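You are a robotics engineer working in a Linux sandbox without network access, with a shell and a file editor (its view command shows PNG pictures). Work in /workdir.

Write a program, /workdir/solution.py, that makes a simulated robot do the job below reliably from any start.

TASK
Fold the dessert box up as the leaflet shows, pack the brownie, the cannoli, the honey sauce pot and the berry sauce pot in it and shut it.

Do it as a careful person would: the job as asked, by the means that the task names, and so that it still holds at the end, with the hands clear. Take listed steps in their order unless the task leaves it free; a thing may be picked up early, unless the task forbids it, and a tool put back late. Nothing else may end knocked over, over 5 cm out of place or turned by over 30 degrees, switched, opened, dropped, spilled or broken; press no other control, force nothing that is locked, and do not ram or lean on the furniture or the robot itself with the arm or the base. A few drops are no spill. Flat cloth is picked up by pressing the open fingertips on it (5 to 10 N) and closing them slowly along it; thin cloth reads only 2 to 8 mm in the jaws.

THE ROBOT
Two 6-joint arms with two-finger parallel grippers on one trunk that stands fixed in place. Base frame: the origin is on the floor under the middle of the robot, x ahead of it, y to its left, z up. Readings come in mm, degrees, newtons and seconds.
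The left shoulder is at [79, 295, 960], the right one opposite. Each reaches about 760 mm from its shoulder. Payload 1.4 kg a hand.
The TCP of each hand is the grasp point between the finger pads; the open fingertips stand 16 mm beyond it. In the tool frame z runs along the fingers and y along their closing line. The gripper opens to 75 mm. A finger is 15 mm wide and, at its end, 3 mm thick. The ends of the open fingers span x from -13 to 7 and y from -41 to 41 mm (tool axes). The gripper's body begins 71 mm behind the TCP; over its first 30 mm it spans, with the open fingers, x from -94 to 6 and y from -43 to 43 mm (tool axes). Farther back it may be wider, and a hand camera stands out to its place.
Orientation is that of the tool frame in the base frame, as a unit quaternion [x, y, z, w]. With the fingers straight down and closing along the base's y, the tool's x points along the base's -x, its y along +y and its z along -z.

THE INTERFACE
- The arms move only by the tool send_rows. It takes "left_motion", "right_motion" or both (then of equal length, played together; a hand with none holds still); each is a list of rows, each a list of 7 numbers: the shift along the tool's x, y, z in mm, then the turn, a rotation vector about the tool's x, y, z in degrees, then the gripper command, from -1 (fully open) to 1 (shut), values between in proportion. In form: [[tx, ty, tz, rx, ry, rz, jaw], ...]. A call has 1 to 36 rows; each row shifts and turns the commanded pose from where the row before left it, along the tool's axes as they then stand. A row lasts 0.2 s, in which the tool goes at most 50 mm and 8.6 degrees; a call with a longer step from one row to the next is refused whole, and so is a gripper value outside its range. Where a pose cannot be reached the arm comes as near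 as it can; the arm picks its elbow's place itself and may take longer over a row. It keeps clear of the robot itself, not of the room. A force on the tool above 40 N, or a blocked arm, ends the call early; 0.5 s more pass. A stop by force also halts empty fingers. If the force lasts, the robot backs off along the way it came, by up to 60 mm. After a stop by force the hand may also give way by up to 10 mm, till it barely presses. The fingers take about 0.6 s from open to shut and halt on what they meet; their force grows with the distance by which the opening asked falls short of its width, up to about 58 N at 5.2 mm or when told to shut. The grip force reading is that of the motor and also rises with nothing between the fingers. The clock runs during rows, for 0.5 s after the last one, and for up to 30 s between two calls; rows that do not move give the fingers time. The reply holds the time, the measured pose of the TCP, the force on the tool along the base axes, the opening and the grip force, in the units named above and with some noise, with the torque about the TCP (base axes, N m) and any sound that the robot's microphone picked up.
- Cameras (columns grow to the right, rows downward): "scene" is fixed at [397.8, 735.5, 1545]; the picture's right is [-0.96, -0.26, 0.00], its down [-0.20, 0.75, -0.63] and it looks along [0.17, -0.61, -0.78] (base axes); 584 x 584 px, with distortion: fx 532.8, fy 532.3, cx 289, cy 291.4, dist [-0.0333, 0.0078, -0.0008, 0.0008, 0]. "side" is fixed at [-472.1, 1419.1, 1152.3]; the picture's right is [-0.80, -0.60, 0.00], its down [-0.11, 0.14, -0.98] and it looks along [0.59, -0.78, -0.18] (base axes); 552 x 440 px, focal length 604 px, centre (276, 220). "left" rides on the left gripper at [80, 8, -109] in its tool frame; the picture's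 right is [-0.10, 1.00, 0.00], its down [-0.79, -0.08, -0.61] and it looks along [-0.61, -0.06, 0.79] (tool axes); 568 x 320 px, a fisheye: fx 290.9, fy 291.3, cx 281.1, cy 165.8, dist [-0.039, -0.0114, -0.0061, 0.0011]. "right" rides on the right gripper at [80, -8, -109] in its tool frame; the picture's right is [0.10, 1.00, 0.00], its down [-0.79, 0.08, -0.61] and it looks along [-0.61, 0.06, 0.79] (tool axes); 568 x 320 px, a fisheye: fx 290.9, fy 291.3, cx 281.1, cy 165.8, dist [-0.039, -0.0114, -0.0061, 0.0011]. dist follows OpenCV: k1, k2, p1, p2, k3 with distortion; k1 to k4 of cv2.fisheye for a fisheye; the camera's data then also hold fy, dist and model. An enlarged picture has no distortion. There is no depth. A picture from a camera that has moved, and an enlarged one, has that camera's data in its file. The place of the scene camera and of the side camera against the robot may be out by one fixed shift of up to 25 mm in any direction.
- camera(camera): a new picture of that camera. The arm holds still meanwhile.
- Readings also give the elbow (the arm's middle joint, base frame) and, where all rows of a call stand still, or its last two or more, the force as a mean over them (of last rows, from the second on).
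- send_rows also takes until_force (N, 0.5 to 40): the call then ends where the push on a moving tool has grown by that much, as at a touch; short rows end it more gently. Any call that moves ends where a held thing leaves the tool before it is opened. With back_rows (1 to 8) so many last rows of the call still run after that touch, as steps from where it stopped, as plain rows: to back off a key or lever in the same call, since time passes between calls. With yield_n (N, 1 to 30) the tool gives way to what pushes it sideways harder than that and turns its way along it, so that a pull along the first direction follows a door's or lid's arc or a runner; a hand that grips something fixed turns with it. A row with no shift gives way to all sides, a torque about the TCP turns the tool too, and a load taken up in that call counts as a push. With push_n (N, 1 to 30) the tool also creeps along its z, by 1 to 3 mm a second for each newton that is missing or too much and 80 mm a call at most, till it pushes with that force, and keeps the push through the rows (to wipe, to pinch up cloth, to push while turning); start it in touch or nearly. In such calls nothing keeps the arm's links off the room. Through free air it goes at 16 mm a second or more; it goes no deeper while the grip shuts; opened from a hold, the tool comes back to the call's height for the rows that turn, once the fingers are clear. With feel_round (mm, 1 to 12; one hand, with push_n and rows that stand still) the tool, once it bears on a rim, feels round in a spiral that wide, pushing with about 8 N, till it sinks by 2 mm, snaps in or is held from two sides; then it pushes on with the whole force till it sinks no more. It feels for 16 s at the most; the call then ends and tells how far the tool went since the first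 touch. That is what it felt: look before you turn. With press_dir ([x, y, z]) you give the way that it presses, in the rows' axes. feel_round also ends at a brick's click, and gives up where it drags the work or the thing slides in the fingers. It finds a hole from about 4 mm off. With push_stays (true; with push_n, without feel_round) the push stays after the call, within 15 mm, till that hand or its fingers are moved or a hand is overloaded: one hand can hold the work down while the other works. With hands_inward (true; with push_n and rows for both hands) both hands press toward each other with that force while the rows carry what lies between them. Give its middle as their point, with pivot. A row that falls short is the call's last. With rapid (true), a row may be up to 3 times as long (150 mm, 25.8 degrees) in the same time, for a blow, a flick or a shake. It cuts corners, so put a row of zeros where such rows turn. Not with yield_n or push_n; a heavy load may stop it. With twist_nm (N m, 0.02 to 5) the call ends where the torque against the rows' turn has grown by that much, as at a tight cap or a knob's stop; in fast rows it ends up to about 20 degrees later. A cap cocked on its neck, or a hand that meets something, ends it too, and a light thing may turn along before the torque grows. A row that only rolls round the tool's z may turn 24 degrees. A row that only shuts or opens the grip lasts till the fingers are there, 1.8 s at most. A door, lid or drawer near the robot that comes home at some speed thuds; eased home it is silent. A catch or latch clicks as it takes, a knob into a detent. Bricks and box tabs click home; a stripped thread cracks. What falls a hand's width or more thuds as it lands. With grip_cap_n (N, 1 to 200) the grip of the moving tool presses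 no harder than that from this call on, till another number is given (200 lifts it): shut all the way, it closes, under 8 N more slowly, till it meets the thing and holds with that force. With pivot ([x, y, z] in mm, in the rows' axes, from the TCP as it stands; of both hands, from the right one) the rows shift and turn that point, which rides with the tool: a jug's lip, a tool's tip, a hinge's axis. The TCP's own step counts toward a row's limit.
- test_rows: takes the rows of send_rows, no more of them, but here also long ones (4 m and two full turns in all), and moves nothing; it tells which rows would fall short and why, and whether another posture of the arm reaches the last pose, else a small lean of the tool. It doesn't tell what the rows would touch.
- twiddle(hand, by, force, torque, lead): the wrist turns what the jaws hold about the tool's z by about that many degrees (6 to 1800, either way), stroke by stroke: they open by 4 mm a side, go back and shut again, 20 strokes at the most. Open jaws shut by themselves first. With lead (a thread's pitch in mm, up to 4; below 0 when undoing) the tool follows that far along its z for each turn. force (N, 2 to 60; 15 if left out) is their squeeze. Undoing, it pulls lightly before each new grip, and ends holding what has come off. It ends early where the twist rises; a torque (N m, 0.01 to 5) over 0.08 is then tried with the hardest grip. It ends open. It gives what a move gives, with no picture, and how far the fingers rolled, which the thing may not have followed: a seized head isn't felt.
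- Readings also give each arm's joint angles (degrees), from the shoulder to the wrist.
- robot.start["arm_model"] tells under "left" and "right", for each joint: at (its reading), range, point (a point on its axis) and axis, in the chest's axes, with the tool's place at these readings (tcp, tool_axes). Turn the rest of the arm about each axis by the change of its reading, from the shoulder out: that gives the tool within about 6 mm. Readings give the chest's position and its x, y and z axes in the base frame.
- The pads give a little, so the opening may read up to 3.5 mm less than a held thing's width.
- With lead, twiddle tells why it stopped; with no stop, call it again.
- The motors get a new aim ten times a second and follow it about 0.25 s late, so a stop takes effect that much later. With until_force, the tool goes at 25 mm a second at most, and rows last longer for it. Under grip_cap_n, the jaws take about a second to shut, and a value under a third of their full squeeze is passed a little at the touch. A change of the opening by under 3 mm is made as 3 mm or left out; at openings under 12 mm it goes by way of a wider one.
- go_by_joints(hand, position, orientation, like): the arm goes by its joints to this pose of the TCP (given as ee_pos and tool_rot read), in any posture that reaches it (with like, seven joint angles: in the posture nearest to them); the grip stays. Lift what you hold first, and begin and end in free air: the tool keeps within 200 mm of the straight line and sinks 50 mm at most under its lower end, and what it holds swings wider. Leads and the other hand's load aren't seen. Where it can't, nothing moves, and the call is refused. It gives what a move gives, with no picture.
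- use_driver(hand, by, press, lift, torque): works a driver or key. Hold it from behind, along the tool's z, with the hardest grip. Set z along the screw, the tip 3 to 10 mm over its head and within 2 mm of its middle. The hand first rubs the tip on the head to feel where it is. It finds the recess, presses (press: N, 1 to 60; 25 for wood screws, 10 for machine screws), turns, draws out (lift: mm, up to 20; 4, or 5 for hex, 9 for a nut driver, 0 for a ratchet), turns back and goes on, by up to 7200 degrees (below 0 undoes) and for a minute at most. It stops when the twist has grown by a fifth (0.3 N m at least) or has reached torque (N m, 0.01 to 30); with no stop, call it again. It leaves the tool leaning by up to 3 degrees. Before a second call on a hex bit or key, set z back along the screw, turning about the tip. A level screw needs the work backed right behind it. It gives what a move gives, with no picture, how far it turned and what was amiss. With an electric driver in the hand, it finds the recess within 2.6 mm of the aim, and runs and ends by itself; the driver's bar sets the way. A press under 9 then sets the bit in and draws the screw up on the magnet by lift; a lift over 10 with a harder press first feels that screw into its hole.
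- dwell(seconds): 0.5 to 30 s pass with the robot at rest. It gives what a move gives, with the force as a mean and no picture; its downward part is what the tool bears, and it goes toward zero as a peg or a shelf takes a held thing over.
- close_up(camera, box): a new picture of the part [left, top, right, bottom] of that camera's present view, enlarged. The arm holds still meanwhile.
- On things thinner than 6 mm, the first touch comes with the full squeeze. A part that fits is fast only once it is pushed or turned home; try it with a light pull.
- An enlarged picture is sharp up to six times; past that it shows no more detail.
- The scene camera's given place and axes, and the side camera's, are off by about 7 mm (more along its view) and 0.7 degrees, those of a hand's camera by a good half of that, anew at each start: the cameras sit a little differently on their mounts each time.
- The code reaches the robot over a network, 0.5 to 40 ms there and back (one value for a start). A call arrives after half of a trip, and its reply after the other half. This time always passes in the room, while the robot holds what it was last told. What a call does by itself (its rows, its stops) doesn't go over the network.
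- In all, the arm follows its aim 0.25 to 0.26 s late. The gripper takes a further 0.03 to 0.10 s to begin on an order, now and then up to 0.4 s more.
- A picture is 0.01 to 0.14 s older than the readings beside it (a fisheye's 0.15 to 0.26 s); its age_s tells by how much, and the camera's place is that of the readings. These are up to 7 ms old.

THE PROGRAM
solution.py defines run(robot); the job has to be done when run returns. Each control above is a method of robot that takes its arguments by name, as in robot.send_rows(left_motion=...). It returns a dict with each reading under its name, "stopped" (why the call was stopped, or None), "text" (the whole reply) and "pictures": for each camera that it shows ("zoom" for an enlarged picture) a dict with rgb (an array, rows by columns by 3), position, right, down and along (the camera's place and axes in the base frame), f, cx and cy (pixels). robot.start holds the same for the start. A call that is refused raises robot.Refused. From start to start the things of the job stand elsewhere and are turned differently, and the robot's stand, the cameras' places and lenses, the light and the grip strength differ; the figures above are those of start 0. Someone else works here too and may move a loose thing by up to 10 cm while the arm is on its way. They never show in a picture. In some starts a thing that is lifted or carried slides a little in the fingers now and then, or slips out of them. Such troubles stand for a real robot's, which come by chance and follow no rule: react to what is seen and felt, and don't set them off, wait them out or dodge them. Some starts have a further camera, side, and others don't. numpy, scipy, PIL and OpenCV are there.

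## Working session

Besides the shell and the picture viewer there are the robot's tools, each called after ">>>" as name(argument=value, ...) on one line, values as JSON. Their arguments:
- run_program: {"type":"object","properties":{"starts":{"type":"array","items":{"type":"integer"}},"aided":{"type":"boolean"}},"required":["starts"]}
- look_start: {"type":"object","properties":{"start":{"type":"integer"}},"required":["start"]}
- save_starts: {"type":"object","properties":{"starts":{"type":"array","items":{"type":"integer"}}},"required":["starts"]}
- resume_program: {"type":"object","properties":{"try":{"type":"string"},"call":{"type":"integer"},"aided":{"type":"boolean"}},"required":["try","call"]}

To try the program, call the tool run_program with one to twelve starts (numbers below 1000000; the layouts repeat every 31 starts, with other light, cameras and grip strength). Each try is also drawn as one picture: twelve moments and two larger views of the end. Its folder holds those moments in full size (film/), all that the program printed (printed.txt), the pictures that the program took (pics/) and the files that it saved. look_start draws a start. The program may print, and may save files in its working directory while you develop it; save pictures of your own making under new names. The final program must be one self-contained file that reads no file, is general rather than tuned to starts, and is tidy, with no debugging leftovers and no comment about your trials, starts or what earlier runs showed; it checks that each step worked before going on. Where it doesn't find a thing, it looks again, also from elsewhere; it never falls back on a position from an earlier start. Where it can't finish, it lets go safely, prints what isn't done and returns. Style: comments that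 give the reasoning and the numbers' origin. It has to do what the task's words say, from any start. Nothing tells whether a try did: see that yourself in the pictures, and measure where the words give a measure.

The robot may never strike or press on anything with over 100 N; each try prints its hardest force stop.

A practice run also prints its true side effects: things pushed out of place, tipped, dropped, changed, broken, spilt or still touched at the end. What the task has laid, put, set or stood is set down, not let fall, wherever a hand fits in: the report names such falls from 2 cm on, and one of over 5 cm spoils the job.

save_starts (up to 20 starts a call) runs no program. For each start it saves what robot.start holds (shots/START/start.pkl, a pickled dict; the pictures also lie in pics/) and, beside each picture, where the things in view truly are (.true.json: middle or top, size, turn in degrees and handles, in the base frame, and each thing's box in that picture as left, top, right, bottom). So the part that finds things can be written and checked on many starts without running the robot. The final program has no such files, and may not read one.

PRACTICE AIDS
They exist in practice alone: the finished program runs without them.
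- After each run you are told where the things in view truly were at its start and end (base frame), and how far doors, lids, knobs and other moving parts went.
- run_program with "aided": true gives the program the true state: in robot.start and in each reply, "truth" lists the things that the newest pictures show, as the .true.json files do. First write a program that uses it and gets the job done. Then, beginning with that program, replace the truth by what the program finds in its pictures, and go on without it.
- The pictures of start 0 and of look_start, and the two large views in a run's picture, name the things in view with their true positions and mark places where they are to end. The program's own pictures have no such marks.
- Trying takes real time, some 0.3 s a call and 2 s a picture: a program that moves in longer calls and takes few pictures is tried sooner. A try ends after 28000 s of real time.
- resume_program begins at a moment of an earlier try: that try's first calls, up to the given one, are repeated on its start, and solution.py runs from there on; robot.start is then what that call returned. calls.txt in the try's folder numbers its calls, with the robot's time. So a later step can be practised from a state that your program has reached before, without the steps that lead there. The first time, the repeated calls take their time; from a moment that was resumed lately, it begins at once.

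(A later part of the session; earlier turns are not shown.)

```bash
cd /workdir && cat dev/c6_job.py
```

```text
# ---------------------------------------------------------------- the job

# Where the arms reach the box best (x, y, yaw), from scanning their joints' room over the table.
# The search for a place begins there.
FOR_BACK = 385, 146, 50
FOR_FLAP = {'right': (420, 215, -4), 'left': (410, 90, 10)}
FOR_ROLL = {'right': (410, 130, 5), 'left': (410, 90, 10)}
FOR_PACKING = 415, 70, 15
FOR_SHUTTING = 435, 110, -20


class Job(Looker):

    def __init__(self, robot):
        super().__init__(robot)
        self.packed, self.tried, self.way_back = set(), None, []

    # ------------------------------------------------------------ trying, and trying again

    def attempt(self, action, creases):
        """Do something, then look at the creases that it may have changed."""
        try:
            action()
            if self.grip and self.grip.arm.width < 1:
                raise Failed('the box has slipped out of the hand')
        except Failed as why:
            print('trying again:', why)
            self.free_hands()
        if self.table:
            self.sense(creases)

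    def until(self, done, action, *creases, tries=6):
        for _ in range(tries):
            if not done():
                self.attempt(action, creases)
        if not done():
            raise Failed('it did not take in %d tries' % tries)

    def folds(self, crease, least):
        return lambda: self.box.angles[crease] >= least

    def expect(self, angles):
        self.box = self.box.folded(angles)

    def free_hands(self):
        """Put back what is being carried, and draw back each hand that does not hold the box."""
        if self.grip and self.grip.arm.width < 1:
            self.grip = None
        for arm in self.arms if self.table else []:
            try:
                if len(arm.load) and arm.width > 15:
                    self.travel(arm, self.way_back[0])
                    self.move({arm: self.way_back[1:]}, 60)
                near = resting(arm).to_box(self.box) < 20 or arm.pose()[0][2] < TABLE + 60
                if near and not (self.grip and self.grip.arm is arm):
                    self.let_go(arm, min(75, arm.width + 20) if arm.width > 1 else 0)
            except Failed as why:
                print('drawing back:', why)
            arm.load = arm.load[:0]

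    def best(self, plan):
        if plan.score < -25:
            raise Failed('no posture keeps clear')
        return plan.option

    def beside(self, arm):
        return resting(self.other(arm))

    # ------------------------------------------------------------ holding and sliding the box

    def take(self, grip):
        arm, (above, around, shut) = grip.arm, grip.approach(self.box)
        self.park(self.other(arm))
        self.approach(arm, above)
        self.move({arm: [around]}, 120)
        self.settle(arm, 4)
        self.move({arm: [shut]}, 60, wait=3, grip_cap_n=200)
        if not (1 < arm.width < 7 if grip.wall == 'front' else 6 < arm.width < 15):
            raise Failed('the pinch on the %s wall is %.0f mm wide' % (grip.wall, arm.width))
        self.grip = grip
        self.move({arm: [grip.pose(self.box, min(90, self.box.angles['front'] + 24), 3), grip.pose(self.box, 90, 4)]}, 100)
        self.expect({'front': 90})

    def release(self):
        """Let go of the box. A front wall that will spring back is first eased part of the way."""
        grip, self.grip, loose = self.grip, None, not self.locked
        if grip:
            def path(angle):
                return [grip.pose(self.box, angle, 3), drawn_back(grip.pose(self.box, angle), 50)]
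            eased = loose and grip.height > 10 and self.choose(grip.arm, [(0, 65), (6, 78), (12, 90)], path).option
            self.move({grip.arm: path(eased)[:1] if eased else [grip.pose(self.box)]}, 100)
            self.let_go(grip.arm, 50 if loose else 38)
            self.expect({'front': 50 if loose else 90})
            self.sense(['front'] if loose else [])

    def carry(self, way):
        grip = self.grip
        self.park(self.other(grip.arm))
        self.move({grip.arm: [grip.pose(box, 90, 1) for box in way]}, 100, wait=1, grip_cap_n=200)
        self.box = way[-1].folded({'front': 90})

    def plan_fetch(self, options, way):
        """The best of these grips of one hand for sliding the box along a way."""
        def path(grip):
            return ((grip.approach(self.box) if grip is not self.grip else []) + [grip.pose(box) for box in way[::2]]
                    + [drawn_back(grip.pose(way[-1]), 50)])
        return self.choose(options[0][1].arm, options, path)

    def bring(self, place):
        """Slide the box to a place with whichever hand can, and let go. A wrist turns only so far,
        so a long way may take several grips."""
        for _ in range(4):
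            if np.abs(place - self.box.place).max() < 1:
                break
            whole = self.route(place)

            def best_leg(choices):
                plans = [(self.plan_fetch(options, way), way) for way in (whole, whole[:7], whole[:5], whole[:3]) for options in choices]
                return max(plans, key=lambda pair: min(pair[0].score, 5) + pair[0].score / 10 + 3 * len(pair[1]))
            plan, way = best_leg([[(0, self.grip)]]) if self.grip else (None, None)
            if not plan or plan.score < -20:
                self.release()
                plan, way = best_leg([grips(arm, 'front') for arm in self.arms])
                self.take(self.best(plan))
            self.carry(way)
            self.release()
            if way is whole:
                break
        self.release()

    def arrange(self, liked, work, holder=None, wall='front', angle=90):
        """Get the box to a place where `work(box, beside)` finds a good plan. There it is pressed
        on the table by the holder's pinch, or left to stand."""
        kept = self.grip if self.grip and (self.grip.arm, self.grip.wall) == (holder, wall) else None

        def rate(box):
            def held(grip):
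                return [grip.pose(box, 90, 20)] + ([] if kept else [grip.approach(box)[1], grip.pose(box, lift=55)])
            if kept:
                hold = self.choose(holder, [(0, kept)], held)
                return min(hold.score, work(box, hold.sweep).score) if hold.score > -30 else hold.score, kept
            plan = work(box, None)
            if not holder or plan.score < -30:
                return plan.score, None
            hold = self.choose(holder, grips(holder, wall), held, plan.sweep, [box], UPPER)
            return min(plan.score, hold.score), hold.option
        place, grip = self.site(np.array(liked), rate)
        if not holder:
            return self.bring(place)
        if not kept:
            self.release()
            if self.plan_fetch([(0, grip)], self.route(place)).score < 0:
                self.bring(place)
            self.take(grip)
        far = np.abs(place - self.box.place).max() > 1
        if far:
            self.carry(self.route(place))
        if far or not kept or abs(self.box.angles['front'] - angle) > 5 or not holder.force.any():
            self.move({holder: [grip.pose(self.box, angle, 19)]}, 60, wait=1)
            self.expect({'front': angle})
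            self.sense()

    # ------------------------------------------------------------ front wall and back wall

    def plan_stroke(self, arm, box, out, thumbs, top):
        options = [(i + abs(along) / 5, (np.array(thumb), (side, along)))
                   for i, thumb in enumerate(thumbs) for side in (1, -1) for along in (0, -10, 10, -20, 20)]
        return self.choose(arm, options, lambda o: stroke_path(box, out, o[0], top, o[1]))

    def curl(self, arm, out, option, top, squeezes, closed):
        """Raise a panel that lies flat, stroke by stroke: squeeze its edge, roll the hand, open and
        roll back. The squeeze begins light, so that the card does not buckle or slide."""
        box, (thumb, posture) = self.box, option
        at = partial(stroke, box, out, posture)
        self.approach(arm, at(thumb + 45 * Z, -3, 75))
        aim = thumb.copy()
        for height in (14, 4):
            self.move({arm: [at(aim + height * Z, -3, 75)]}, 70)
            aim[:2] -= 0.8 * (box.tip(arm, -out) - thumb)[:2]
        self.move({arm: [at(aim, -3, 75, 4), at(aim, -3, 75, 21)]}, 40)
        thumb = np.array([*box.tip(arm, -out)[:2], CARD])
        for count, squeeze in enumerate(squeezes):
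            press = 21 if squeeze < 20 else 17      # with a hard squeeze's share, the robot would feel 40 N
            self.move({arm: [at(thumb, -3, arm.width - 5, press, 0)]}, 60, wait=4, grip_cap_n=squeeze)
            if arm.width < closed and count == 0:
                raise Failed('the finger has missed the edge of the card')
            if arm.width > closed:
                self.move({arm: [at(thumb, top, arm.width, press, 0)]}, 65, wait=2)
            if arm.width < closed or count + 1 == len(squeezes):
                return partial(at, thumb)
            # The opening thumb bumps down, so the hand eases off first.
            self.move({arm: [at(thumb, top, arm.width, 13, 0), at(thumb, top, arm.width, 13, 75),
                             at(thumb, -3, min(75, arm.width + 12), 15, 75)]}, 85)

    def raise_front(self):
        """Curl the front wall up till the jaws pinch it; it stays at about 46 degrees."""
        thumbs = [(-60, y, CARD) for y in (55, 35, -40)]
        plans = {arm: self.plan_stroke(arm, self.box, -X, thumbs, 38) for arm in self.arms}
        arm = max(self.arms, key=lambda arm: plans[arm].score + 3 * arm.side)
        thumb, (side, along) = option = self.best(plans[arm])
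        self.curl(arm, -X, option, 38, (10, 14, 20, 20, 20, 24, 24), 10)
        if not 1 < arm.width < 10:
            raise Failed('the front wall has not come up')
        self.grip = Grip(arm, 'front', side, -along, thumb[1], 4)
        self.box = self.grip.locate(self.box).folded({'front': 90})
        self.move({arm: [self.grip.pose(self.box, 90, 6)]}, 60, wait=2, grip_cap_n=40)

    def plan_flap(self, box):
        return self.plan_stroke(self.left, box, X, [(248, 40, CARD), (248, 10, CARD)], 48)

    def plan_back(self, box):
        """Plans of the left hand for swinging and bending the back wall, and of the right for holding."""
        towards = azimuth(box([20, -190, 0]) - self.right.points[0]) - box.place[2]
        options = [(i + tilt / 20 + abs(aside) / 35, (point, towards + aside, tilt, roll))
                   for i, point in enumerate([(20, -190), (20, -215), (45, -205), (-15, -185)])
                   for tilt, aside in [*product((15, 28), (0, -35, 35)), (40, 0), (50, 0)] for roll in (0, -45, 45, -90, 90)]
        hold = partial(self.choose, self.right, options, partial(hold_path, box), panels=UPPER + ['back'],
                       boxes=[box.folded({'back': a, 'flap': 65}) for a in range(80, 161, 16)])
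        roughly = follow(self.right, hold_path(box, ((20, -200), towards, 35, 0)))
        beside = roughly and Sweep(self.right, roughly)
        leans = (0, -10, 10, -20, 20, -30)
        swing = self.choose(self.left, [(abs(a) / 10, (k, a)) for k in (1, -1) for a in leans],
                            lambda o: sum(swing_parts(box, o), [])[1::2], beside)
        over = self.choose(self.left, [(abs(a) / 10 + abs(t - 10) / 10, (k, a, t)) for k in (1, -1) for a in leans for t in (10, 0, 20)],
                           lambda o: ends(over_parts(box.folded({'back': 45}), o))[:-1], beside)
        work = together(swing, over)
        return work, hold(work.sweep) if work.score > -30 else work

    def arrange_for_back(self):
        def work(box, _):
            plans = [self.plan_flap(box)] if box.angles['flap'] < 50 else []
            if not plans or plans[0].score > -30:
                plans += self.plan_back(box)
            return min(plans, key=lambda plan: plan.score)
        self.arrange(FOR_BACK, work)

    def raise_flap(self):
        """The back wall has no free edge to take it by, so the tuck flap is creased now, as a handle."""
        self.arrange_for_back()
        arm = self.left
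        at = self.curl(arm, X, self.best(self.plan_flap(self.box)), 48, (10, 11, 14, 14, 16, 18), 22)
        self.dwell(3)
        self.move({arm: [at(48, arm.width, 21, 60), at(20, 60, 12), at(10, 60)]}, 100)
        p, R = arm.true(arm.goal)[:2]
        self.move({arm: [(p + 85 * Z, R, 70)]}, 150)
        self.expect({'flap': 66})

    def raise_back(self):
        """The right hand holds the blank down by its side flap; the left bends the back wall to 160."""
        self.arrange_for_back()
        left, right, box = *self.arms, self.box
        work, hold = self.plan_back(box)
        (swing, over), (above, press) = self.best(work), hold_path(box, self.best(hold))
        self.approach(right, above)
        self.move({right: [(press[0] + 14 * Z, press[1], 0)]}, 120)
        p = press[0] - 0.8 * (right.pose()[0] - press[0]) * [1, 1, 0]      # make up for what the soft joints missed
        self.move({right: [(p, press[1], 0), (p, *press[1:])]}, 50)
        if box.angles['back'] < 30:
            above, around, pinch, up, down = swing_parts(box, swing)
            self.travel(left, above[0])
            self.move({left: around}, 100)
            self.move({left: pinch}, 60, wait=3, grip_cap_n=200)
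            if not 1 < left.width < 7:
                raise Failed('the pinch has missed the tuck flap')
            self.move({left: up}, 150)
            self.dwell(3)
            self.move({left: down}, 170)
            self.let_go(left, 60, 75)
            self.expect({'back': 44, 'flap': 62})
            self.sense(['back', 'flap'])
        parts = over_parts(self.box, over)
        self.travel(left, parts[0][0])
        self.move({left: parts[1] + parts[2]}, 150)
        self.push(left, parts[3:8], 120, 18)
        self.dwell(13)
        self.move({left: parts[8]}, 150)
        self.let_go(right, 0, 60)
        self.expect({'back': 100, 'left back ear': -42, 'right back ear': -42})

    # ------------------------------------------------------------ the side walls

    def holder(self, arm):
        """The hand and the wall that hold the box while this arm works on its own side."""
        return self.other(arm), 'front' if arm is self.right else 'right'

    def plan_ear(self, arm, wall, box, beside):
        if wall == 'front':
            options = [(abs(roll) / 30 + abs(last + 80) / 10, (-65, last, tilt, roll, roll + more))
                       for roll in (0, 30, -30, 60) for more in (30, 0) for tilt in (25, 35) for last in (-80, -60)]
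        else:
            options = enumerate([(-80, -20, 50, 90, 90), (-80, -20, 58, 90, 60), (-80, -35, 58, 90, 90), (-80, -20, 50, 90, 60),
                                 (-80, 0, 50, 90, 30), (-65, -20, 50, 90, 60)])
        box = box.folded({'front': 85})
        return self.choose(arm, options, lambda o: ends(ear_parts(box, arm, wall, o))[:-2], beside, [box], UPPER + ['back'])
< truncated lines 297-335 >
...m: [grip.pose(box, 91, lift=lift) for lift in (0, 25, 55)]}, 80)
        self.move({arm: parts[1]}, 100)
        self.move({grip.arm: [grip.pose(box, 91, lift=25), grip.pose(box, leant, 2), grip.pose(box, leant, 19)], arm: parts[2]}, 70, wait=1)
        self.box = box.at(box.place + grip.locate(box).place - before)
        parts = sweep_parts(self.box, arm, option)
        self.push(arm, parts[3:5], 120, 6)
        self.move({grip.arm: [grip.pose(box, 91, 19)]}, 100)
        self.push(arm, parts[5:8], 120, 10)
        self.dwell(3)
        self.move({arm: parts[8]}, 170)
        self.expect({'front': 90, arm.name + ' outer': 48, arm.name + ' top': 52, arm.name + ' inner': 6})

    def plan_roll(self, arm, box, beside):
        options = [(abs(a - 35) / 8 + abs(t - 30) / 10 + abs(x) / 10, (a, t, x)) for a in (35, 45) for t in (20, 30, 40) for x in (0, -10)]
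        return self.choose(arm, options, lambda o: ends(roll_parts(box, arm, o)) + [palm(box, arm, 95, 24, -6, 9)],
                           beside, [box.folded({'back': 90})], UPPER)

    def roll_side(self, arm):
        """Roll the inner wall down and press on the fold: its two tabs click home at about 25 N."""
        self.arrange(FOR_ROLL[arm.name], partial(self.plan_roll, arm), *self.holder(arm), 90 if self.locked else 94)
        box, name, self.clicks = self.box, arm.name, 0
        parts = roll_parts(box, arm, self.best(self.plan_roll(arm, box, self.beside(arm))))
        self.travel(arm, parts[0][0])
        self.move({arm: parts[1]}, 120, grip_cap_n=200)
        self.push(arm, parts[2:4], 120, 12)
        self.move({arm: parts[4]}, 50, persist=True)
        for _ in range(4):      # the tabs scrape over the floor; lifting a little between squeezes frees them
            self.move({arm: parts[5]}, 60, wait=3, persist=True)
            if arm.width < 11.5:
                break
        else:
            raise Failed('the inner wall has jammed')
        p, R = arm.pose()
        on = partial(palm, box, arm, arm.side * box.local(p + R @ [6, 0, -45])[1])
        try:
            # The tabs are over their slots only while the jaws are shut, but then the pads' friction
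            # takes up much of the push. So the jaws open a little and shut again under the load.
            self.move({arm: [on(4, -3, 0), on(26, -4, 0)]}, 45, wait=3, grip_cap_n=8)
            for force, squeeze in ((27, 8), (29, 12), (31, 8), (31, 18)):
                if self.clicks < 2:
                    self.move({arm: [on(force, -4, 14)]}, 45, wait=2, grip_cap_n=squeeze)
                if self.clicks < 2:
                    self.move({arm: [on(force, -4, 0)]}, 45, wait=6)
            p, R = on(0, 0, 34)[:2]
            self.move({arm: [on(0, 0, 34, 5), (p - 85 * R[:, 2] + 15 * Z, R, 34)]}, 150)
        finally:
            if self.clicks >= 2:
                self.locked.add(name)
                self.expect({name + ' ' + part: 90 for part in ('outer', 'top', 'inner', 'front ear', 'back ear')})

    def fold_side(self, arm):
        """An ear that stands out by more than 15 degrees wedges the side flap down."""
        name = arm.name
        outer, ears = name + ' outer', {wall: '%s %s ear' % (name, wall) for wall in ('back', 'front')}

        def lifted():
            angles = self.box.angles
            return angles[outer] > 28 and angles[outer] + angles[name + ' top'] + angles[name + ' inner'] > 75
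        for _ in range(12):
            out = [wall for wall, ear in ears.items() if self.box.angles[ear] < 75]
            if lifted():
                self.attempt(partial(self.roll_side, arm), [outer])
            elif out:
                self.attempt(partial(self.fold_ear, arm, out[0]), [ears[out[0]]])
            else:
                self.attempt(partial(self.lift_side, arm), [outer])
                if not lifted():
                    self.sense(list(ears.values()))
            if name in self.locked:
                return
        raise Failed('the %s wall has not locked' % name)

    # ------------------------------------------------------------ packing

    def plan_lean(self, box, beside):
        options = [(abs(towards + 55) / 10 + abs(tilt - 65) / 10, (towards, tilt, roll))
                   for towards in (-55, -45, -65) for tilt in (65, 55, 75) for roll in (0, 30, -30)]
        return self.choose(self.left, options, lambda o: ends(lean_parts(box, o)), beside, [box.folded({'lid': -32})], ['left top', 'left wing', 'flap'])

    def lean_lid(self):
        """The tuck flap hangs over the box, in the way of the wrist; so the lid is leant back for packing."""
        arm = self.left
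        self.arrange(FOR_ROLL['left'], self.plan_lean, *self.holder(arm))
        parts = lean_parts(self.box, self.best(self.plan_lean(self.box, self.beside(arm))))
        self.travel(arm, parts[0][0])
        self.move({arm: parts[1]}, 120)
        self.push(arm, parts[2:5], 80, 8)
        self.dwell(5)
        self.move({arm: parts[5]}, 120)
        self.expect({'lid': -18})

    def plan_packing(self, box, _):
        plans = []
        for name in WARES.keys() - self.packed:
            plans += [self.choose(self.right, [(0, 15)], lambda tilt: pack_path(box, name, tilt, WARES[name].width + 10), None, [box], UPPER),
                      self.plan_pick(name, *self.wares[name], box)]
        return min(plans, key=lambda plan: plan.score)

    def plan_pick(self, name, foot, yaw, box):
        """Tilted much as the thing will be set down. The cannoli's long side and a side of the
        brownie lie along `heading`."""
        arm, away = self.right, azimuth(foot - self.right.points[0])
        if name == 'cannoli':
            options = [(abs(lean + 16) / 5 + abs(tilt - 12) / 10, (heading, tilt, lean))
                       for heading in (yaw, yaw + 180) for lean in (-8, -16, -24, -30) for tilt in (0, 12, 24)]
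        elif name == 'brownie':
            options = [(abs(tilt - 32) / 4, (yaw + 90 * k, tilt, 0)) for k in range(4) for tilt in (24, 32, 40)]
        else:
            options = [(abs(tilt - 17) / 4 + abs(aside) / 30, (away + aside, tilt, 0))
                       for aside in (0, -30, 30, -60, 60, -90, 90) for tilt in (7, 17, 27, 35)]
        return self.choose(arm, options, lambda o: [clasp(foot + up * Z, *o, 70) for up in (75, 0)], None, [box], things=False)

    def pick(self, name):
        """Take a thing up, having seen it twice on the way down; returns the hand's tilt."""
        arm, ware, gap = self.right, WARES[name], 46 if name == 'cannoli' else 70
        option, planned = self.best(self.plan_pick(name, *self.wares[name], self.box)), self.wares[name][1]

        def at(up, gap):
            foot, heading = self.wares[name]
            return clasp(foot + up * Z, option[0] + (heading - planned + 45) % 90 - 45, *option[1:], gap)
        self.park(self.left)
        self.travel(arm, drawn_back(at(0, gap), 85))
        for back in (85, 45):
            self.move({arm: [drawn_back(at(0, gap), back)]}, 100, wait=1)
            if not self.spot(name, self.look(arm), self.wares[name][0], 22):
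                raise Failed('the %s is not where it was' % name)
        self.move({arm: [at(24, gap)]}, 100)
        self.settle(arm)
        self.move({arm: [at(4, gap)]}, 60)
        self.settle(arm)
        self.move({arm: [at(0, gap)]}, 30)
        self.move({arm: [at(0, 0)]}, wait=9, grip_cap_n=ware.squeeze)
        if not ware.width - 9 < arm.width < ware.width + 9:
            raise Failed('the jaws are %.0f mm wide on the %s' % (arm.width, name))
        arm.load = np.array([(x * (ware.length - ware.width) / 2, 0, -6, ware.width / 2) for x in (-1, 0, 1)])
        self.way_back = [at(80, 0), at(0, 0)]
        self.move({arm: self.way_back[:1]}, 100)
        return option[1]

    def pack(self, name):
        """Before the first thing, and after a try that failed, the things are sought anew."""
        arm, ware = self.right, WARES[name]
        again, self.tried = not self.packed or self.tried == name, name
        if again:
            self.release()
            self.find(WARES.keys() - self.packed)
            self.arrange(FOR_PACKING, self.plan_packing)
        tilt = self.pick(name)
        width, (above, *way, low, down) = arm.width, pack_path(self.box, name, tilt, 0)
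        self.travel(arm, above)
        self.settle(arm)
        if arm.width < ware.width - 9:
            raise Failed('the %s has slipped out' % name)
        self.packed.add(name)       # from here on, it can only come down in the box
        try:
            for path, speed in ((way, 80), ([low], 50)):
                self.move({arm: path}, speed)
                self.settle(arm)
            self.move({arm: [down, (down[0] - 2 * Z, *down[1:])]}, 25, wait=1)
        except Failed as why:
            print('setting the %s down: %s' % (name, why))
        arm.load, (p, R) = arm.load[:0], arm.true(arm.goal)[:2]
        self.move({arm: [(p + up * Z, R, width + 11) for up in (0.5, 1, 1.5, 2)]}, 25, wait=1)
        higher = [step for step in [(down[0] + 25 * Z, down[1]), *way] if step[0][2] > p[2] + 10]
        self.move({arm: [(p, R, width + 11) for p, R, *_ in higher + [above]]}, 90)

    # ------------------------------------------------------------ the lid

    def plan_wing(self, arm, box, beside):
        options = [(abs(tilt - 70) / 8 + abs(aside) / 8, (tilt, aside)) for tilt in (70, 62, 78) for aside in (15, 0, -15)]
        return self.choose(arm, options, lambda o: ends(wing_parts(box, arm, o)), beside, [box], ['flap'])

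    def fold_wing(self, arm):
        self.arrange(FOR_ROLL['left'] if arm is self.left else FOR_SHUTTING, partial(self.plan_wing, arm), *self.holder(arm))
        parts = wing_parts(self.box, arm, self.best(self.plan_wing(arm, self.box, self.beside(arm))))
        self.travel(arm, parts[0][0])
        self.move({arm: parts[1]}, 120)
        self.settle(arm, 3)
        self.push(arm, parts[2:6], 100, 10)
        self.move({arm: parts[6]}, 80, wait=3, grip_cap_n=200)
        self.move({arm: parts[7]}, 60)
        self.dwell(6)
        self.move({arm: parts[8]}, 120)
        self.expect({arm.name + ' wing': 102, 'lid': 0})

    def plan_lower(self, box):
        return self.choose(self.left, [(abs(a + 30) / 10, a) for a in (-15, -30, -45)], lambda a: ends(lower_parts(box, a)))

    def plan_shut(self, box):
        """Plans of the left hand for the flap, and of the right for backing the box."""
        work = self.choose(self.left, [(abs(a + 20) / 10, (k, a)) for k in (1, -1) for a in (-15, -30)], lambda o: ends(shut_parts(box, o)))
        if work.score < -30:
            return work, work
        options = [(abs(towards - 105) / 15 + abs(tilt - 45) / 15 + abs(roll + 45) / 45, (towards, tilt, roll))
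                   for towards in (90, 75, 105) for tilt in (30, 45, 60) for roll in (0, 45, -45)]
        return work, self.choose(self.right, options, lambda o: [back_stop(box, o, 25, up=38), back_stop(box, o, 15), back_stop(box, o, 0, 5)],
                                 Sweep(self.left, work.sweep.steps[1:10]), [box], ['lid', 'right wing', 'right outer'])

    def arrange_for_lid(self):
        def work(box, _):
            plans = [self.plan_lower(box)] if box.angles['lid'] < 28 else []
            return min(plans + list(self.plan_shut(box.folded({'lid': max(38, box.angles['lid'])}))), key=lambda plan: plan.score)
        self.arrange(FOR_SHUTTING, work)

    def lower_lid(self):
        self.arrange_for_lid()
        arm = self.left
        above, over, down, away = lower_parts(self.box, self.best(self.plan_lower(self.box)))
        self.park(self.right)
        self.approach(arm, above[0])
        self.move({arm: over}, 100)
        self.settle(arm, 3)
        self.move({arm: down}, 60)
        self.dwell(4)
        self.move({arm: away}, 80)
        self.expect({'lid': 38, 'flap': 68})

    def shut_lid(self):
        left, right, box = *self.arms, self.box
        work, stop = self.plan_shut(box)
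        parts, behind = shut_parts(box, self.best(work)), partial(back_stop, box, self.best(stop))
        self.approach(right, behind(25, up=38))
        self.move({right: [behind(15)]}, 100)
        self.settle(right, 3)
        self.move({right: [behind(4)]}, 50)
        self.travel(left, parts[0][0])
        self.move({left: parts[1]}, 100)
        self.settle(left)
        onward, extra = box.R @ rot(-Y, 62) @ X, np.zeros(6)
        for part, force in zip(parts[2:9], (0.5, 2.5, 5, 5, 5, 5, 5)):
            self.move({left: [(*step[:3], step[3] + extra) for step in part], right: [behind(0, force)]}, 50, wait=1)
            extra[:3] += 0.6 * onward * (left.missing() @ onward)
        self.move({left: parts[9], right: [behind(), behind(12)]}, 50)
        self.move({left: parts[10]}, 50)
        self.dwell(5)
        self.move({left: parts[11]}, 80)
        self.move({right: [behind(25, up=38)]}, 100)
        self.expect({'lid': 90, 'flap': 90, 'left wing': 92, 'right wing': 92})

    # ------------------------------------------------------------ all of it

    def steps(self):
        """What is to be done, in order: each as its name and a function."""
        step = partial(partial, self.until)
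        yield 'finding the blank', step(lambda: self.table, self.look_round)
        yield 'the front wall', step(self.folds('front', 38), self.raise_front, 'front')
        yield 'the tuck flap', step(self.folds('flap', 52), self.raise_flap, 'flap')
        yield 'the back wall', step(self.folds('back', 92), self.raise_back, 'back', 'left back ear', 'right back ear')
        for arm in self.arms[::-1]:
            yield 'the %s wall' % arm.name, partial(self.fold_side, arm)
        yield 'leaning the lid back', step(lambda: self.box.angles['lid'] < -10, self.lean_lid, 'lid')
        for name in WARES:
            yield 'packing the ' + name, step(partial(self.packed.__contains__, name), partial(self.pack, name))
        for arm in self.arms:
            yield 'the %s wing' % arm.name, step(self.folds(arm.name + ' wing', 94), partial(self.fold_wing, arm), arm.name + ' wing')
        yield 'lowering the lid', step(self.folds('lid', 28), self.lower_lid, 'lid')
        yield 'shutting the lid', step(self.folds('lid', 85), self.shut_lid, 'lid', 'flap')

    def finish(self):
        """Let go of everything and take the hands away."""
        for action in (self.release, self.free_hands, partial(self.park, self.left), partial(self.park, self.right)):
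            try:
                action()
            except (Failed, self.robot.Refused) as why:
                print('taking the hands away:', why)


def run(robot):
    job = Job(robot)
    steps = list(job.steps())
    for i, (name, step) in enumerate(steps):
        try:
            step()
        except (Failed, robot.Refused) as why:
            print('Stopped (%s). Not done: %s.' % (why, ', '.join(name for name, _ in steps[i:])))
            break
    else:
        print('The box is folded, packed and shut.')
    job.finish()
```

```bash
cd /workdir && cat dev/c5_see.py && cat dev/dbg.py
```

```text
# ---------------------------------------------------------------- looking

class Looker(Planner):
    """Takes the pictures, and keeps the knowledge of the box up to date."""

    def __init__(self, robot):
        super().__init__(robot)
        self.fixed = {name: View(robot.start['pictures'][name]) for name in ('scene', 'side') if name in robot.start['pictures']}
        self.mounts = {}    # of each fixed camera: how its true place differs from the given one
        self.parting = {}   # of each camera: the tint between card and table
        self.locked = set()     # the side walls that have clicked home
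        self.wares = {}     # of each thing seen: its foot and heading

    def enlarged(self, name, middle, half):
        """A picture from a fixed camera of what lies within `half` of a point."""
        whole = self.fixed[name]
        pixel, size = whole.project(middle), np.array(whole.rgb.shape[1::-1])
        half = half * whole.f[0] / np.linalg.norm(middle - whole.p) * size / size[0]
        corners = np.r_[np.clip(pixel - half, 0, size - 40), np.clip(pixel + half, 40, size)]
        view = View(self.robot.close_up(camera=name, box=corners.tolist())['pictures']['zoom'])
        if name in self.mounts:
            shift, W = self.mounts[name]
            view.p, view.R = view.p + shift, W @ view.R
        view.name = name
        return view

    def viewpoints(self, arm, count=6):
        """Postures, as unlike as can be, from which the hand's camera sees the blank."""
        rng, box = np.random.default_rng(0), self.box
        heading, options = azimuth(box.p - arm.points[0]), []
        for _ in range(300):
            R = rot(Z, heading) @ turn([rng.uniform(-30, 30), rng.uniform(-40, 15), 0]) @ rot(Z, rng.uniform(-85, 85)) @ DOWN
            sight = R @ arm.mount[1][:, 2]
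            camera = box([rng.uniform(-40, 80), rng.uniform(-100, 100), 0]) - sight * rng.uniform(260, 330)
            p = camera - R @ arm.mount[0]
            if p[2] > TABLE + 90 and camera[2] > TABLE + 130 and 230 < p[0] < box.p[0] + 120 and sight[2] < -0.55:
                q = arm.solve(p, R, arm.goal)
                if q is not None and arm.room(q) > 8 and Sweep(arm, [(q, 75, NO_FORCE)]).to_room(None, 45) > 20:
                    options.append(q)
        chosen = sorted(options, key=lambda q: np.abs(q - arm.goal).max())[:1]
        while len(chosen) < min(count, len(options)):
            chosen.append(max(options, key=lambda q: min(np.linalg.norm((q - c) * [1, 1, 1, 1, 1, 0.6]) for c in chosen)))
        return chosen

    def survey(self, arm):
        """Pictures of the blank from this hand, by which the arm is calibrated."""
        views, postures = [], self.viewpoints(arm)
        while postures:
            q = postures.pop(int(np.argmin([np.abs(q - arm.goal).max() for q in postures])))
            self.swing(arm, [q], wait=2)
            view = self.look(arm)
            if fit_camera(view, self.box, (40, 25, 16, 8, 4, 3) if len(views) < 2 else (12, 6, 3)):
                views.append(view)
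                left_over = calibrate(arm, views, self.box)
        self.swing(arm, [arm.solve(*parked(arm), arm.goal)])
        if len(views) < 4 or left_over > 2.5:
            raise Failed('the %s arm is not calibrated' % arm.name)
        return views

    def look_round(self):
        """Find the blank, calibrate arms and cameras against it, and map the table."""
        for arm in self.arms:
            arm.errors = np.zeros(len(ERRORS))
        first = [self.look(arm) for arm in self.arms]
        self.move({arm: [parked(arm)] for arm in self.arms}, 240)
        scene = View(self.robot.camera(camera='scene')['pictures']['scene'])
        self.box = find_blank(first + [scene])
        if self.box is None:
            raise Failed('the blank is not in sight')
        views = {arm: self.survey(arm) for arm in self.arms[::-1]}
        # The first guess of the blank's place is some cm out, which both arms' errors have taken up.
        for _ in range(2):
            errors = np.mean([arm.errors for arm in self.arms], 0)
            xy = (self.box.p - MIDDLE - errors[6:9]) @ rot(Z, errors[11]) + MIDDLE
            self.box = Box((*xy[:2], self.box.place[2] - errors[11]))
            for arm in self.arms:
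                calibrate(arm, views[arm], self.box)
        seen = [view for arm in self.arms for view in views[arm]]
        for view in seen:
            view.p, view.R = camera_place(view, view.arm.errors)
        self.parting = {arm.name: np.median([view.parting for view in views[arm]]) for arm in self.arms}
        if blank_moved(self.box, scene, View(self.robot.camera(camera='scene')['pictures']['scene'])):
            raise Failed('the blank has been moved')
        self.mounts = {}
        for name in self.fixed:
            view = self.enlarged(name, self.box([90, 0, 0]), 330)
            p, R = view.p, view.R
            if fit_camera(view, self.box, (50, 30, 16, 8, 4, 3), (15, 0.7)):
                self.mounts[name], self.parting[name] = (view.p - p, view.R @ R.T), view.parting
        if 'scene' in self.mounts:
            shift, W = self.mounts['scene']
            scene.p, scene.R, scene.parting = scene.p + shift, W @ scene.R, self.parting['scene']
            seen.append(scene)
        self.table = Table(np.any([sort_colours(from_above(view), view.parting)[0] for view in seen], 0), self.box)

    def watch(self, arm, point, distance, around=0, dip=48):
        """A picture of a point from this hand, from about that far round from the side of the arm's
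        base and that steeply. The point comes to lie between the tips of the open fingers."""
        def path(option):
            heading, down, roll = option
            sight = rot(Z, heading) @ rot(Y, down) @ X
            R = rot(sight, roll) @ leaning(heading, 57 - down)
            return [(point - distance * sight - R @ arm.mount[0], R, 75, NO_FORCE)]
        heading = azimuth(point - arm.points[0]) + around
        options = [(abs(a) / 8 + abs(d) / 5 + abs(roll) / 15, (heading + a, dip + d, roll))
                   for a in (0, -20, 20, -40, 40) for d in (0, 12, 24) for roll in (0, -30, 30)]
        plan = self.choose(arm, options, path, resting(self.other(arm)), [self.box])
        if plan.score < 0:
            return None
        self.travel(arm, path(plan.option)[0], wait=2)
        return self.look(arm)

    def evidence(self, view):
        balls = [arm_balls(arm, arm.q, arm.width) for arm in self.arms]
        return Evidence(view, self.parting[view.name], [np.concatenate(part) for part in zip(*balls)])

    def sense(self, moved=(), stay=False):
        """Fit the box to the fixed cameras' pictures. While something is in doubt, a free hand goes
        to look as well, unless the hands must stay. A side flap goes by its outer wall's name."""
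        believed, flaps = self.box, [name.replace('outer', part) for name in moved for part in ('top', 'inner')]
        fixed = ['floor'] + [name for name in PANELS if name.split()[0] in self.locked and 'wing' not in name]
        fixed += ['front', 'back'] if self.locked else ['front'] if self.grip else []
        loose = [name for name, angle in believed.angles.items() if name not in fixed and (
            name in [*moved, *flaps] or abs(angle) > 3 or name in UPPER and believed.angles['back'] > 20)]
        free = sorted((arm for arm in self.arms if not (stay or self.busy(arm))), key=lambda arm: resting(arm).to_box(believed))
        from_hands = []
        for arm, around in [(arm, around) for around in (-25, 25) for arm in free][:2] + [(None, None)]:
            evidence = from_hands + [self.evidence(self.enlarged(name, self.box([20, 0, 60]), 240 if self.locked else 290))
                                     for name in self.mounts]
            self.box, leads = fit_box(evidence, believed, moved, loose)
            if agreement(evidence, self.box) < 0.47:     # a right fit has about 0.63, a wrong one 0.3
                self.box, leads = max((self.box, leads), fit_box(evidence, believed, moved, loose, 114),
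                                      key=lambda fit: agreement(evidence, fit[0]))
                leads['floor'] *= agreement(evidence, self.box) > 0.47
            doubtful = min(leads, key=leads.get)
            if leads[doubtful] > (3 if doubtful == 'floor' else 5) or not arm:
                break
            point = self.box.on(doubtful, EDGES[doubtful][0].mean(0))
            view = self.watch(arm, (point + self.box([0, 0, 60])) / 2, 350, around * arm.side)
            from_hands += [self.evidence(view)] if view else []
        if self.grip:
            self.grip.at = self.box.tip(self.grip.arm)[int(self.grip.wall == 'front')]

    def approach(self, arm, pose):
        """Travel to a pose by the box, and make sure that nobody has moved the box meanwhile."""
        self.travel(arm, pose)
        believed = self.box
        self.sense(stay=True)
        if np.linalg.norm(self.box.place - believed.place) > 15:
            raise Failed('the box has been moved')
        self.box = believed

    def spot(self, name, view, middle, reach):
        """Note where this thing shows in a picture. Where it is expected, a fainter likeness will do."""
        score, foot, heading = find_ware(view, self.parting[view.name], name, middle, reach)
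        found = score > WARES[name].likeness * (0.7 if reach < 40 else 1) and self.box.distance(foot[None], ['floor']) > 15
        if found:
            self.wares[name] = foot, heading
        return found

    def find(self, names):
        """Find these things in the right arm's reach: by the scene camera, then by looking round with that hand."""
        arm, wanted = self.right, set(names)
        area = np.array([470, -200, TABLE])
        for side in self.arms:
            self.park(side)
        for place in (None, 'known', (0, 0), (0, 160), (0, -160), (130, 0), (-110, 0)):
            if place is None:
                view = self.enlarged('scene', area, 330) if 'scene' in self.mounts else None
            else:
                known = np.mean([foot for foot, _ in self.wares.values()] or [area], 0)
                view = self.watch(arm, known if place == 'known' else area + [*place, 0], 330, 0, 62)
            wanted -= {name for name in wanted if view and self.spot(name, view, area, 330)}
            if not wanted:
                return
        raise Failed('not in sight: ' + ', '.join(wanted))


# ================================================================ development harness
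import pickle, os, time, glob, sys, traceback
np.set_printoptions(precision=1, suppress=True, linewidth=200)
SH={'front wall':'F','back wall':'B','right front ear':'rfe','left front ear':'lfe','right back ear':'rbe','left back ear':'lbe','right outer wall':'rO','left outer wall':'lO','right wall top':'rT','left wall top':'lT','right inner wall':'rI','left inner wall':'lI','lid':'lid','tuck flap':'tuck','right lid wing':'rw','left lid wing':'lw'}
LONG={'F':'front','B':'back','lid':'lid','tuck':'flap'}
for n in ('left','right'): LONG.update({n[0]+k:n+' '+v for k,v in dict(fe='front ear',be='back ear',O='outer',T='top',I='inner',w='wing').items()})
SHORT={v:k for k,v in LONG.items()}
import builtins
def print(*a,**k):
    with open('my.txt','a') as f: builtins.print(*a,file=f)
def startno(): return int(re.findall(r'start(\d+)',os.getcwd())[-1])
def pack_view(v):
    d={k:x for k,x in v.__dict__.items() if k not in('smooth','arm','rgb') and not k.startswith('_')}; d['png']=cv2.imencode('.png',v.rgb)[1]
    if hasattr(v,'arm'): d['name']=v.arm.name
    return d
class Proxy:
    def __init__(s,robot): s.r=robot; s.n=0; s.start=robot.start; s.Refused=robot.Refused; s.things={}; s.angles={}; s.when={}; s.log=[]; s.t=robot.start.get('time_s',0); s.job=None; s.take(robot.start)
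    def take(s,r):
        for t in r.get('truth',[]):
            s.things[t['name']]=t
            if 'now' in t and t['name'][12:] in SH: k=LONG[SH[t['name'][12:]]]; s.angles[k]=t['now']; s.when[k]=s.n
    def __getattr__(s,k):
        f=getattr(s.r,k)
        def g(**kw):
            s.n+=1; r=f(**kw); s.take(r); s.t=r.get('time_s',s.t)
            if 'left_ee_pos' in r and s.job:
                fr=sys._getframe(1); names=[]
                while fr: names.append((fr.f_code.co_name,fr.f_lineno)); fr=fr.f_back
                where=[n for n in names if n[0] not in('send','move','swing','push','dwell','settle')][:2]; b=s.things.get('dessert box',{})
                s.log.append(dict(n=s.n,t=s.t,where=where,angles=dict(s.angles),box=(*b.get('centre',()),b.get('yaw',0)+90,b.get('tilt')),believed=s.job.box and s.job.box.place,T=s.job.T,
                    wares={k:(*s.things[k]['centre'],s.things[k]['yaw'],s.things[k].get('tilt')) for k in WARES if k in s.things},
                    r={k:v for k,v in r.items() if k not in('pictures','truth','text')},arms={a.name:(a.goal,a.force,a.gap,a.errors) for a in s.job.arms}))
                extra=[x for x in r['text'].split('\n') if x and not x.startswith(('left_','right_','chest','time_s','left joints','right joints','stops so far','truth'))]
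                if extra: print('  !!',s.n,where[0][0],*[e[:110] for e in extra])
            return r
        return g
class Lab(Job):
    TRUTH=True; DATA=True; STOP=None
    def __init__(s,robot):
        s.no=startno(); px=Proxy(robot); s.index=0; s.T=np.zeros(3); s.count=0; s.aided='truth' in robot.start
        if px.t>0.01:
            fs=[f for f in sorted(glob.glob('/workdir/dev/ck/%d_*.pkl'%s.no),key=os.path.getmtime) if abs(float(f.split('_')[-1][:-4])-px.t)<0.3]
            ck=pickle.load(open(fs[-1],'rb')); cur=px.start; px.start=ck.pop('start'); Job.__init__(s,px); s.reply=cur; px.n=ck.pop('n'); px.angles={**ck.pop('true_angles'),**px.angles}
            for a in s.arms: a.__dict__.update(ck.pop(a.name)); a.read(cur)
            s.box=Box(*ck.pop('box')); s.table=Table.__new__(Table); s.table.__dict__.update(ck.pop('table')); g=ck.pop('grip')
            if g: s.grip=Grip.__new__(Grip); s.grip.__dict__.update(g); s.grip.arm=getattr(s,g['arm'])
            s.__dict__.update(ck)
        else: Job.__init__(s,px)
        px.job=s
    def state(s):
        ck={k:v for k,v in s.__dict__.items() if k not in('robot','left','right','arms','reply','fixed','box','table','grip','aided','no') and not k.startswith('_')}
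        ck.update(n=s.robot.n,true_angles=s.robot.angles,box=(s.box.place,s.box.angles),table=s.table and s.table.__dict__,grip=s.grip and {**s.grip.__dict__,'arm':s.grip.arm.name},**{a.name:dict(a.__dict__) for a in s.arms})
        return ck
    def mark(s):
        s.dwell(0.5); os.makedirs('/workdir/dev/ck',exist_ok=True)
        pickle.dump({**s.state(),'start':s.robot.start},open('/workdir/dev/ck/%d_%d_%.1f.pkl'%(s.no,s.index,s.robot.t),'wb')); pickle.dump(s.robot.log,open('log.pkl','wb'))
        return 'call %d t%.0f'%(s.robot.n,s.robot.t)
    def ours(s,xy,yaw): return (*(rot(Z,s.T[2])@(np.array([*xy[:2],TABLE])-MIDDLE)+MIDDLE)[:2]+s.T[:2],yaw+s.T[2])
    def true_box(s):
        b=s.robot.things['dessert box']; return Box(s.ours(b['centre'],b['yaw']+90),{**s.box.angles,**{k:v for k,v in s.robot.angles.items() if s.robot.when.get(k,-9)>=s._n0}})
    def true_ware(s,name):
        t=s.robot.things[name]; x,y,yaw=s.ours(t['centre'],t['yaw']); return np.array([x,y,t['foot_top_z'][0]]),yaw
    def record(s,kind,views,**more):
        if not s.DATA: return
        st=s.state(); st.pop('table'); s.count+=1
        pickle.dump(dict(kind=kind,views=[pack_view(v) for v in views],state=st,things=dict(s.robot.things),age={k:s.robot.n-v for k,v in s.robot.when.items()},**more),open('see%03d.pkl'%s.count,'wb'))
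    def look_round(s):
        t=time.process_time(); Job.look_round(s)
        if s.aided:
            b=s.robot.things['dessert box']; s.T=np.array([0,0,s.box.place[2]-b['yaw']-90.]); s.T[:2]=s.box.place[:2]-s.ours(b['centre'],0)[:2]
        print('found',s.box.place,'T',s.T,'edge',s.table.edge,list(s.mounts),'cpu %.0f'%(time.process_time()-t))
        cv2.imwrite('table.png',np.uint8(np.clip(s.table.field*2+100,0,255))[::-1,::-1])
    def survey(s,arm):
        views=Job.survey(s,arm); s.record('survey',views); return views
    def evidence(s,view): s._views.append(view); return Job.evidence(s,view)
    def sense(s,moved=(),stay=False):
        s._n0=s.robot.n; prior=s.box; s._views=[]; t=time.process_time(); fits=[]; g=globals(); real=g['fit_box']
        def spy(*a): out=real(*a); fits.append((a,out)); return out
        g['fit_box']=spy
        try: Job.sense(s,moved,stay)
        finally: g['fit_box']=real
        (ev,_,_,loose,*wide),(_,leads)=fits[-1]; box=s.box; true=s.true_box() if s.aided else box; who=sys._getframe(1).f_code.co_name; fresh=lambda k:s.robot.when.get(k,-9)>=s.robot.n-len(s.mounts)
        s.box=prior; s.record('sense',[e.view for e in ev],creases=list(moved),loose=loose,true=(true.place,true.angles),got=(box.place,box.angles)); s.box=box
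        def bend(b,k): return b.angles[k]+(b.angles[k.replace('inner','top')] if 'inner' in k else 0)
        show=[k for k in PANELS if k!='floor' and 'top' not in k and (k.replace('inner','outer') in moved or abs(bend(box,k)-bend(prior,k))>9 or fresh(k) and abs(bend(true,k)-bend(box,k))>9)]
        err=box.place-true.place; off=box.place-prior.place
        if who!='approach' or show or np.abs(err).max()>4 or np.abs(off).max()>6:
            print(' ',s.count,who,'(%d,%d,%d)'%tuple(box.place),'off(%d,%d,%d)'%tuple(off.round()),'ERR(%d,%d,%d)'%tuple(err.round()) if np.abs(err*[1,1,2]).max()>4 else '',
              *['%s=%.0f%s'%(SHORT[k],bend(box,k),'[%.0f%s]'%(bend(true,k),'?'*(not fresh(k))) if abs(bend(true,k)-bend(box,k))>6 else '') for k in show],
              'h%d'%(len(ev)-len(s.mounts))*(len(ev)>len(s.mounts)),'WIDE'*len(wide),'lead%.0f'%min(leads.values())*bool(min(leads.values())<5),*([s.mark()] if who=='attempt' else []))
    def spot(s,name,view,middle,reach):
        res=[]; g=globals(); real=g['find_ware']
        def spy(*a): out=real(*a); res.append(out); return out
        g['find_ware']=spy
        try: ok=Job.spot(s,name,view,middle,reach)
        finally: g['find_ware']=real
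        sc,foot,yaw=res[-1]; true=s.true_ware(name) if s.aided and name in s.robot.things else (foot,yaw); m=90 if name=='brownie' else 180
        if getattr(s,'_last',None) is not view: s._last=view; s.record('find',[view],name=name,true={k:s.true_ware(k) for k in WARES if s.aided and k in s.robot.things})
        print('   spot',s.count,name[:5],view.name,'%.2f'%sc,'' if ok else 'NO',foot is not None and (foot-true[0]).round(),'' if 'pot' in name or foot is None else round((yaw-true[1]+m/2)%m-m/2))
        return ok
    def site(s,liked,rate):
        sc={}
        def r(b): v=rate(b); sc[tuple(b.place)]=v[0]; return v
        out=Job.site(s,liked,r)
        if np.abs(out[0]-s.box.place).max()>1: print('  site (%d,%d,%d) %.0f/%.0f n%d'%(*out[0],sc[tuple(out[0])],s.table.room_for(s.box.at(out[0])),len(sc)))
        return out
    def best(s,plan):
        if plan.score<0: print('  [%s %.0f]'%(sys._getframe(1).f_code.co_name,plan.score))
        return Job.best(s,plan)
def run(robot):
    job=LAB(robot); steps=list(job.steps())
    try:
        for job.index in range(job.index,len(steps)):
            name,step=steps[job.index]
            if job.STOP==name: return
            print('#',name,flush=True); step()
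        print('DONE'); job.finish()
    except (Failed,robot.Refused) as why: print('STOPPED',why); job.finish()
    except Exception: print(traceback.format_exc()[-900:])
    finally: pickle.dump(job.robot.log,open('log.pkl','wb'))
LAB=Lab
```

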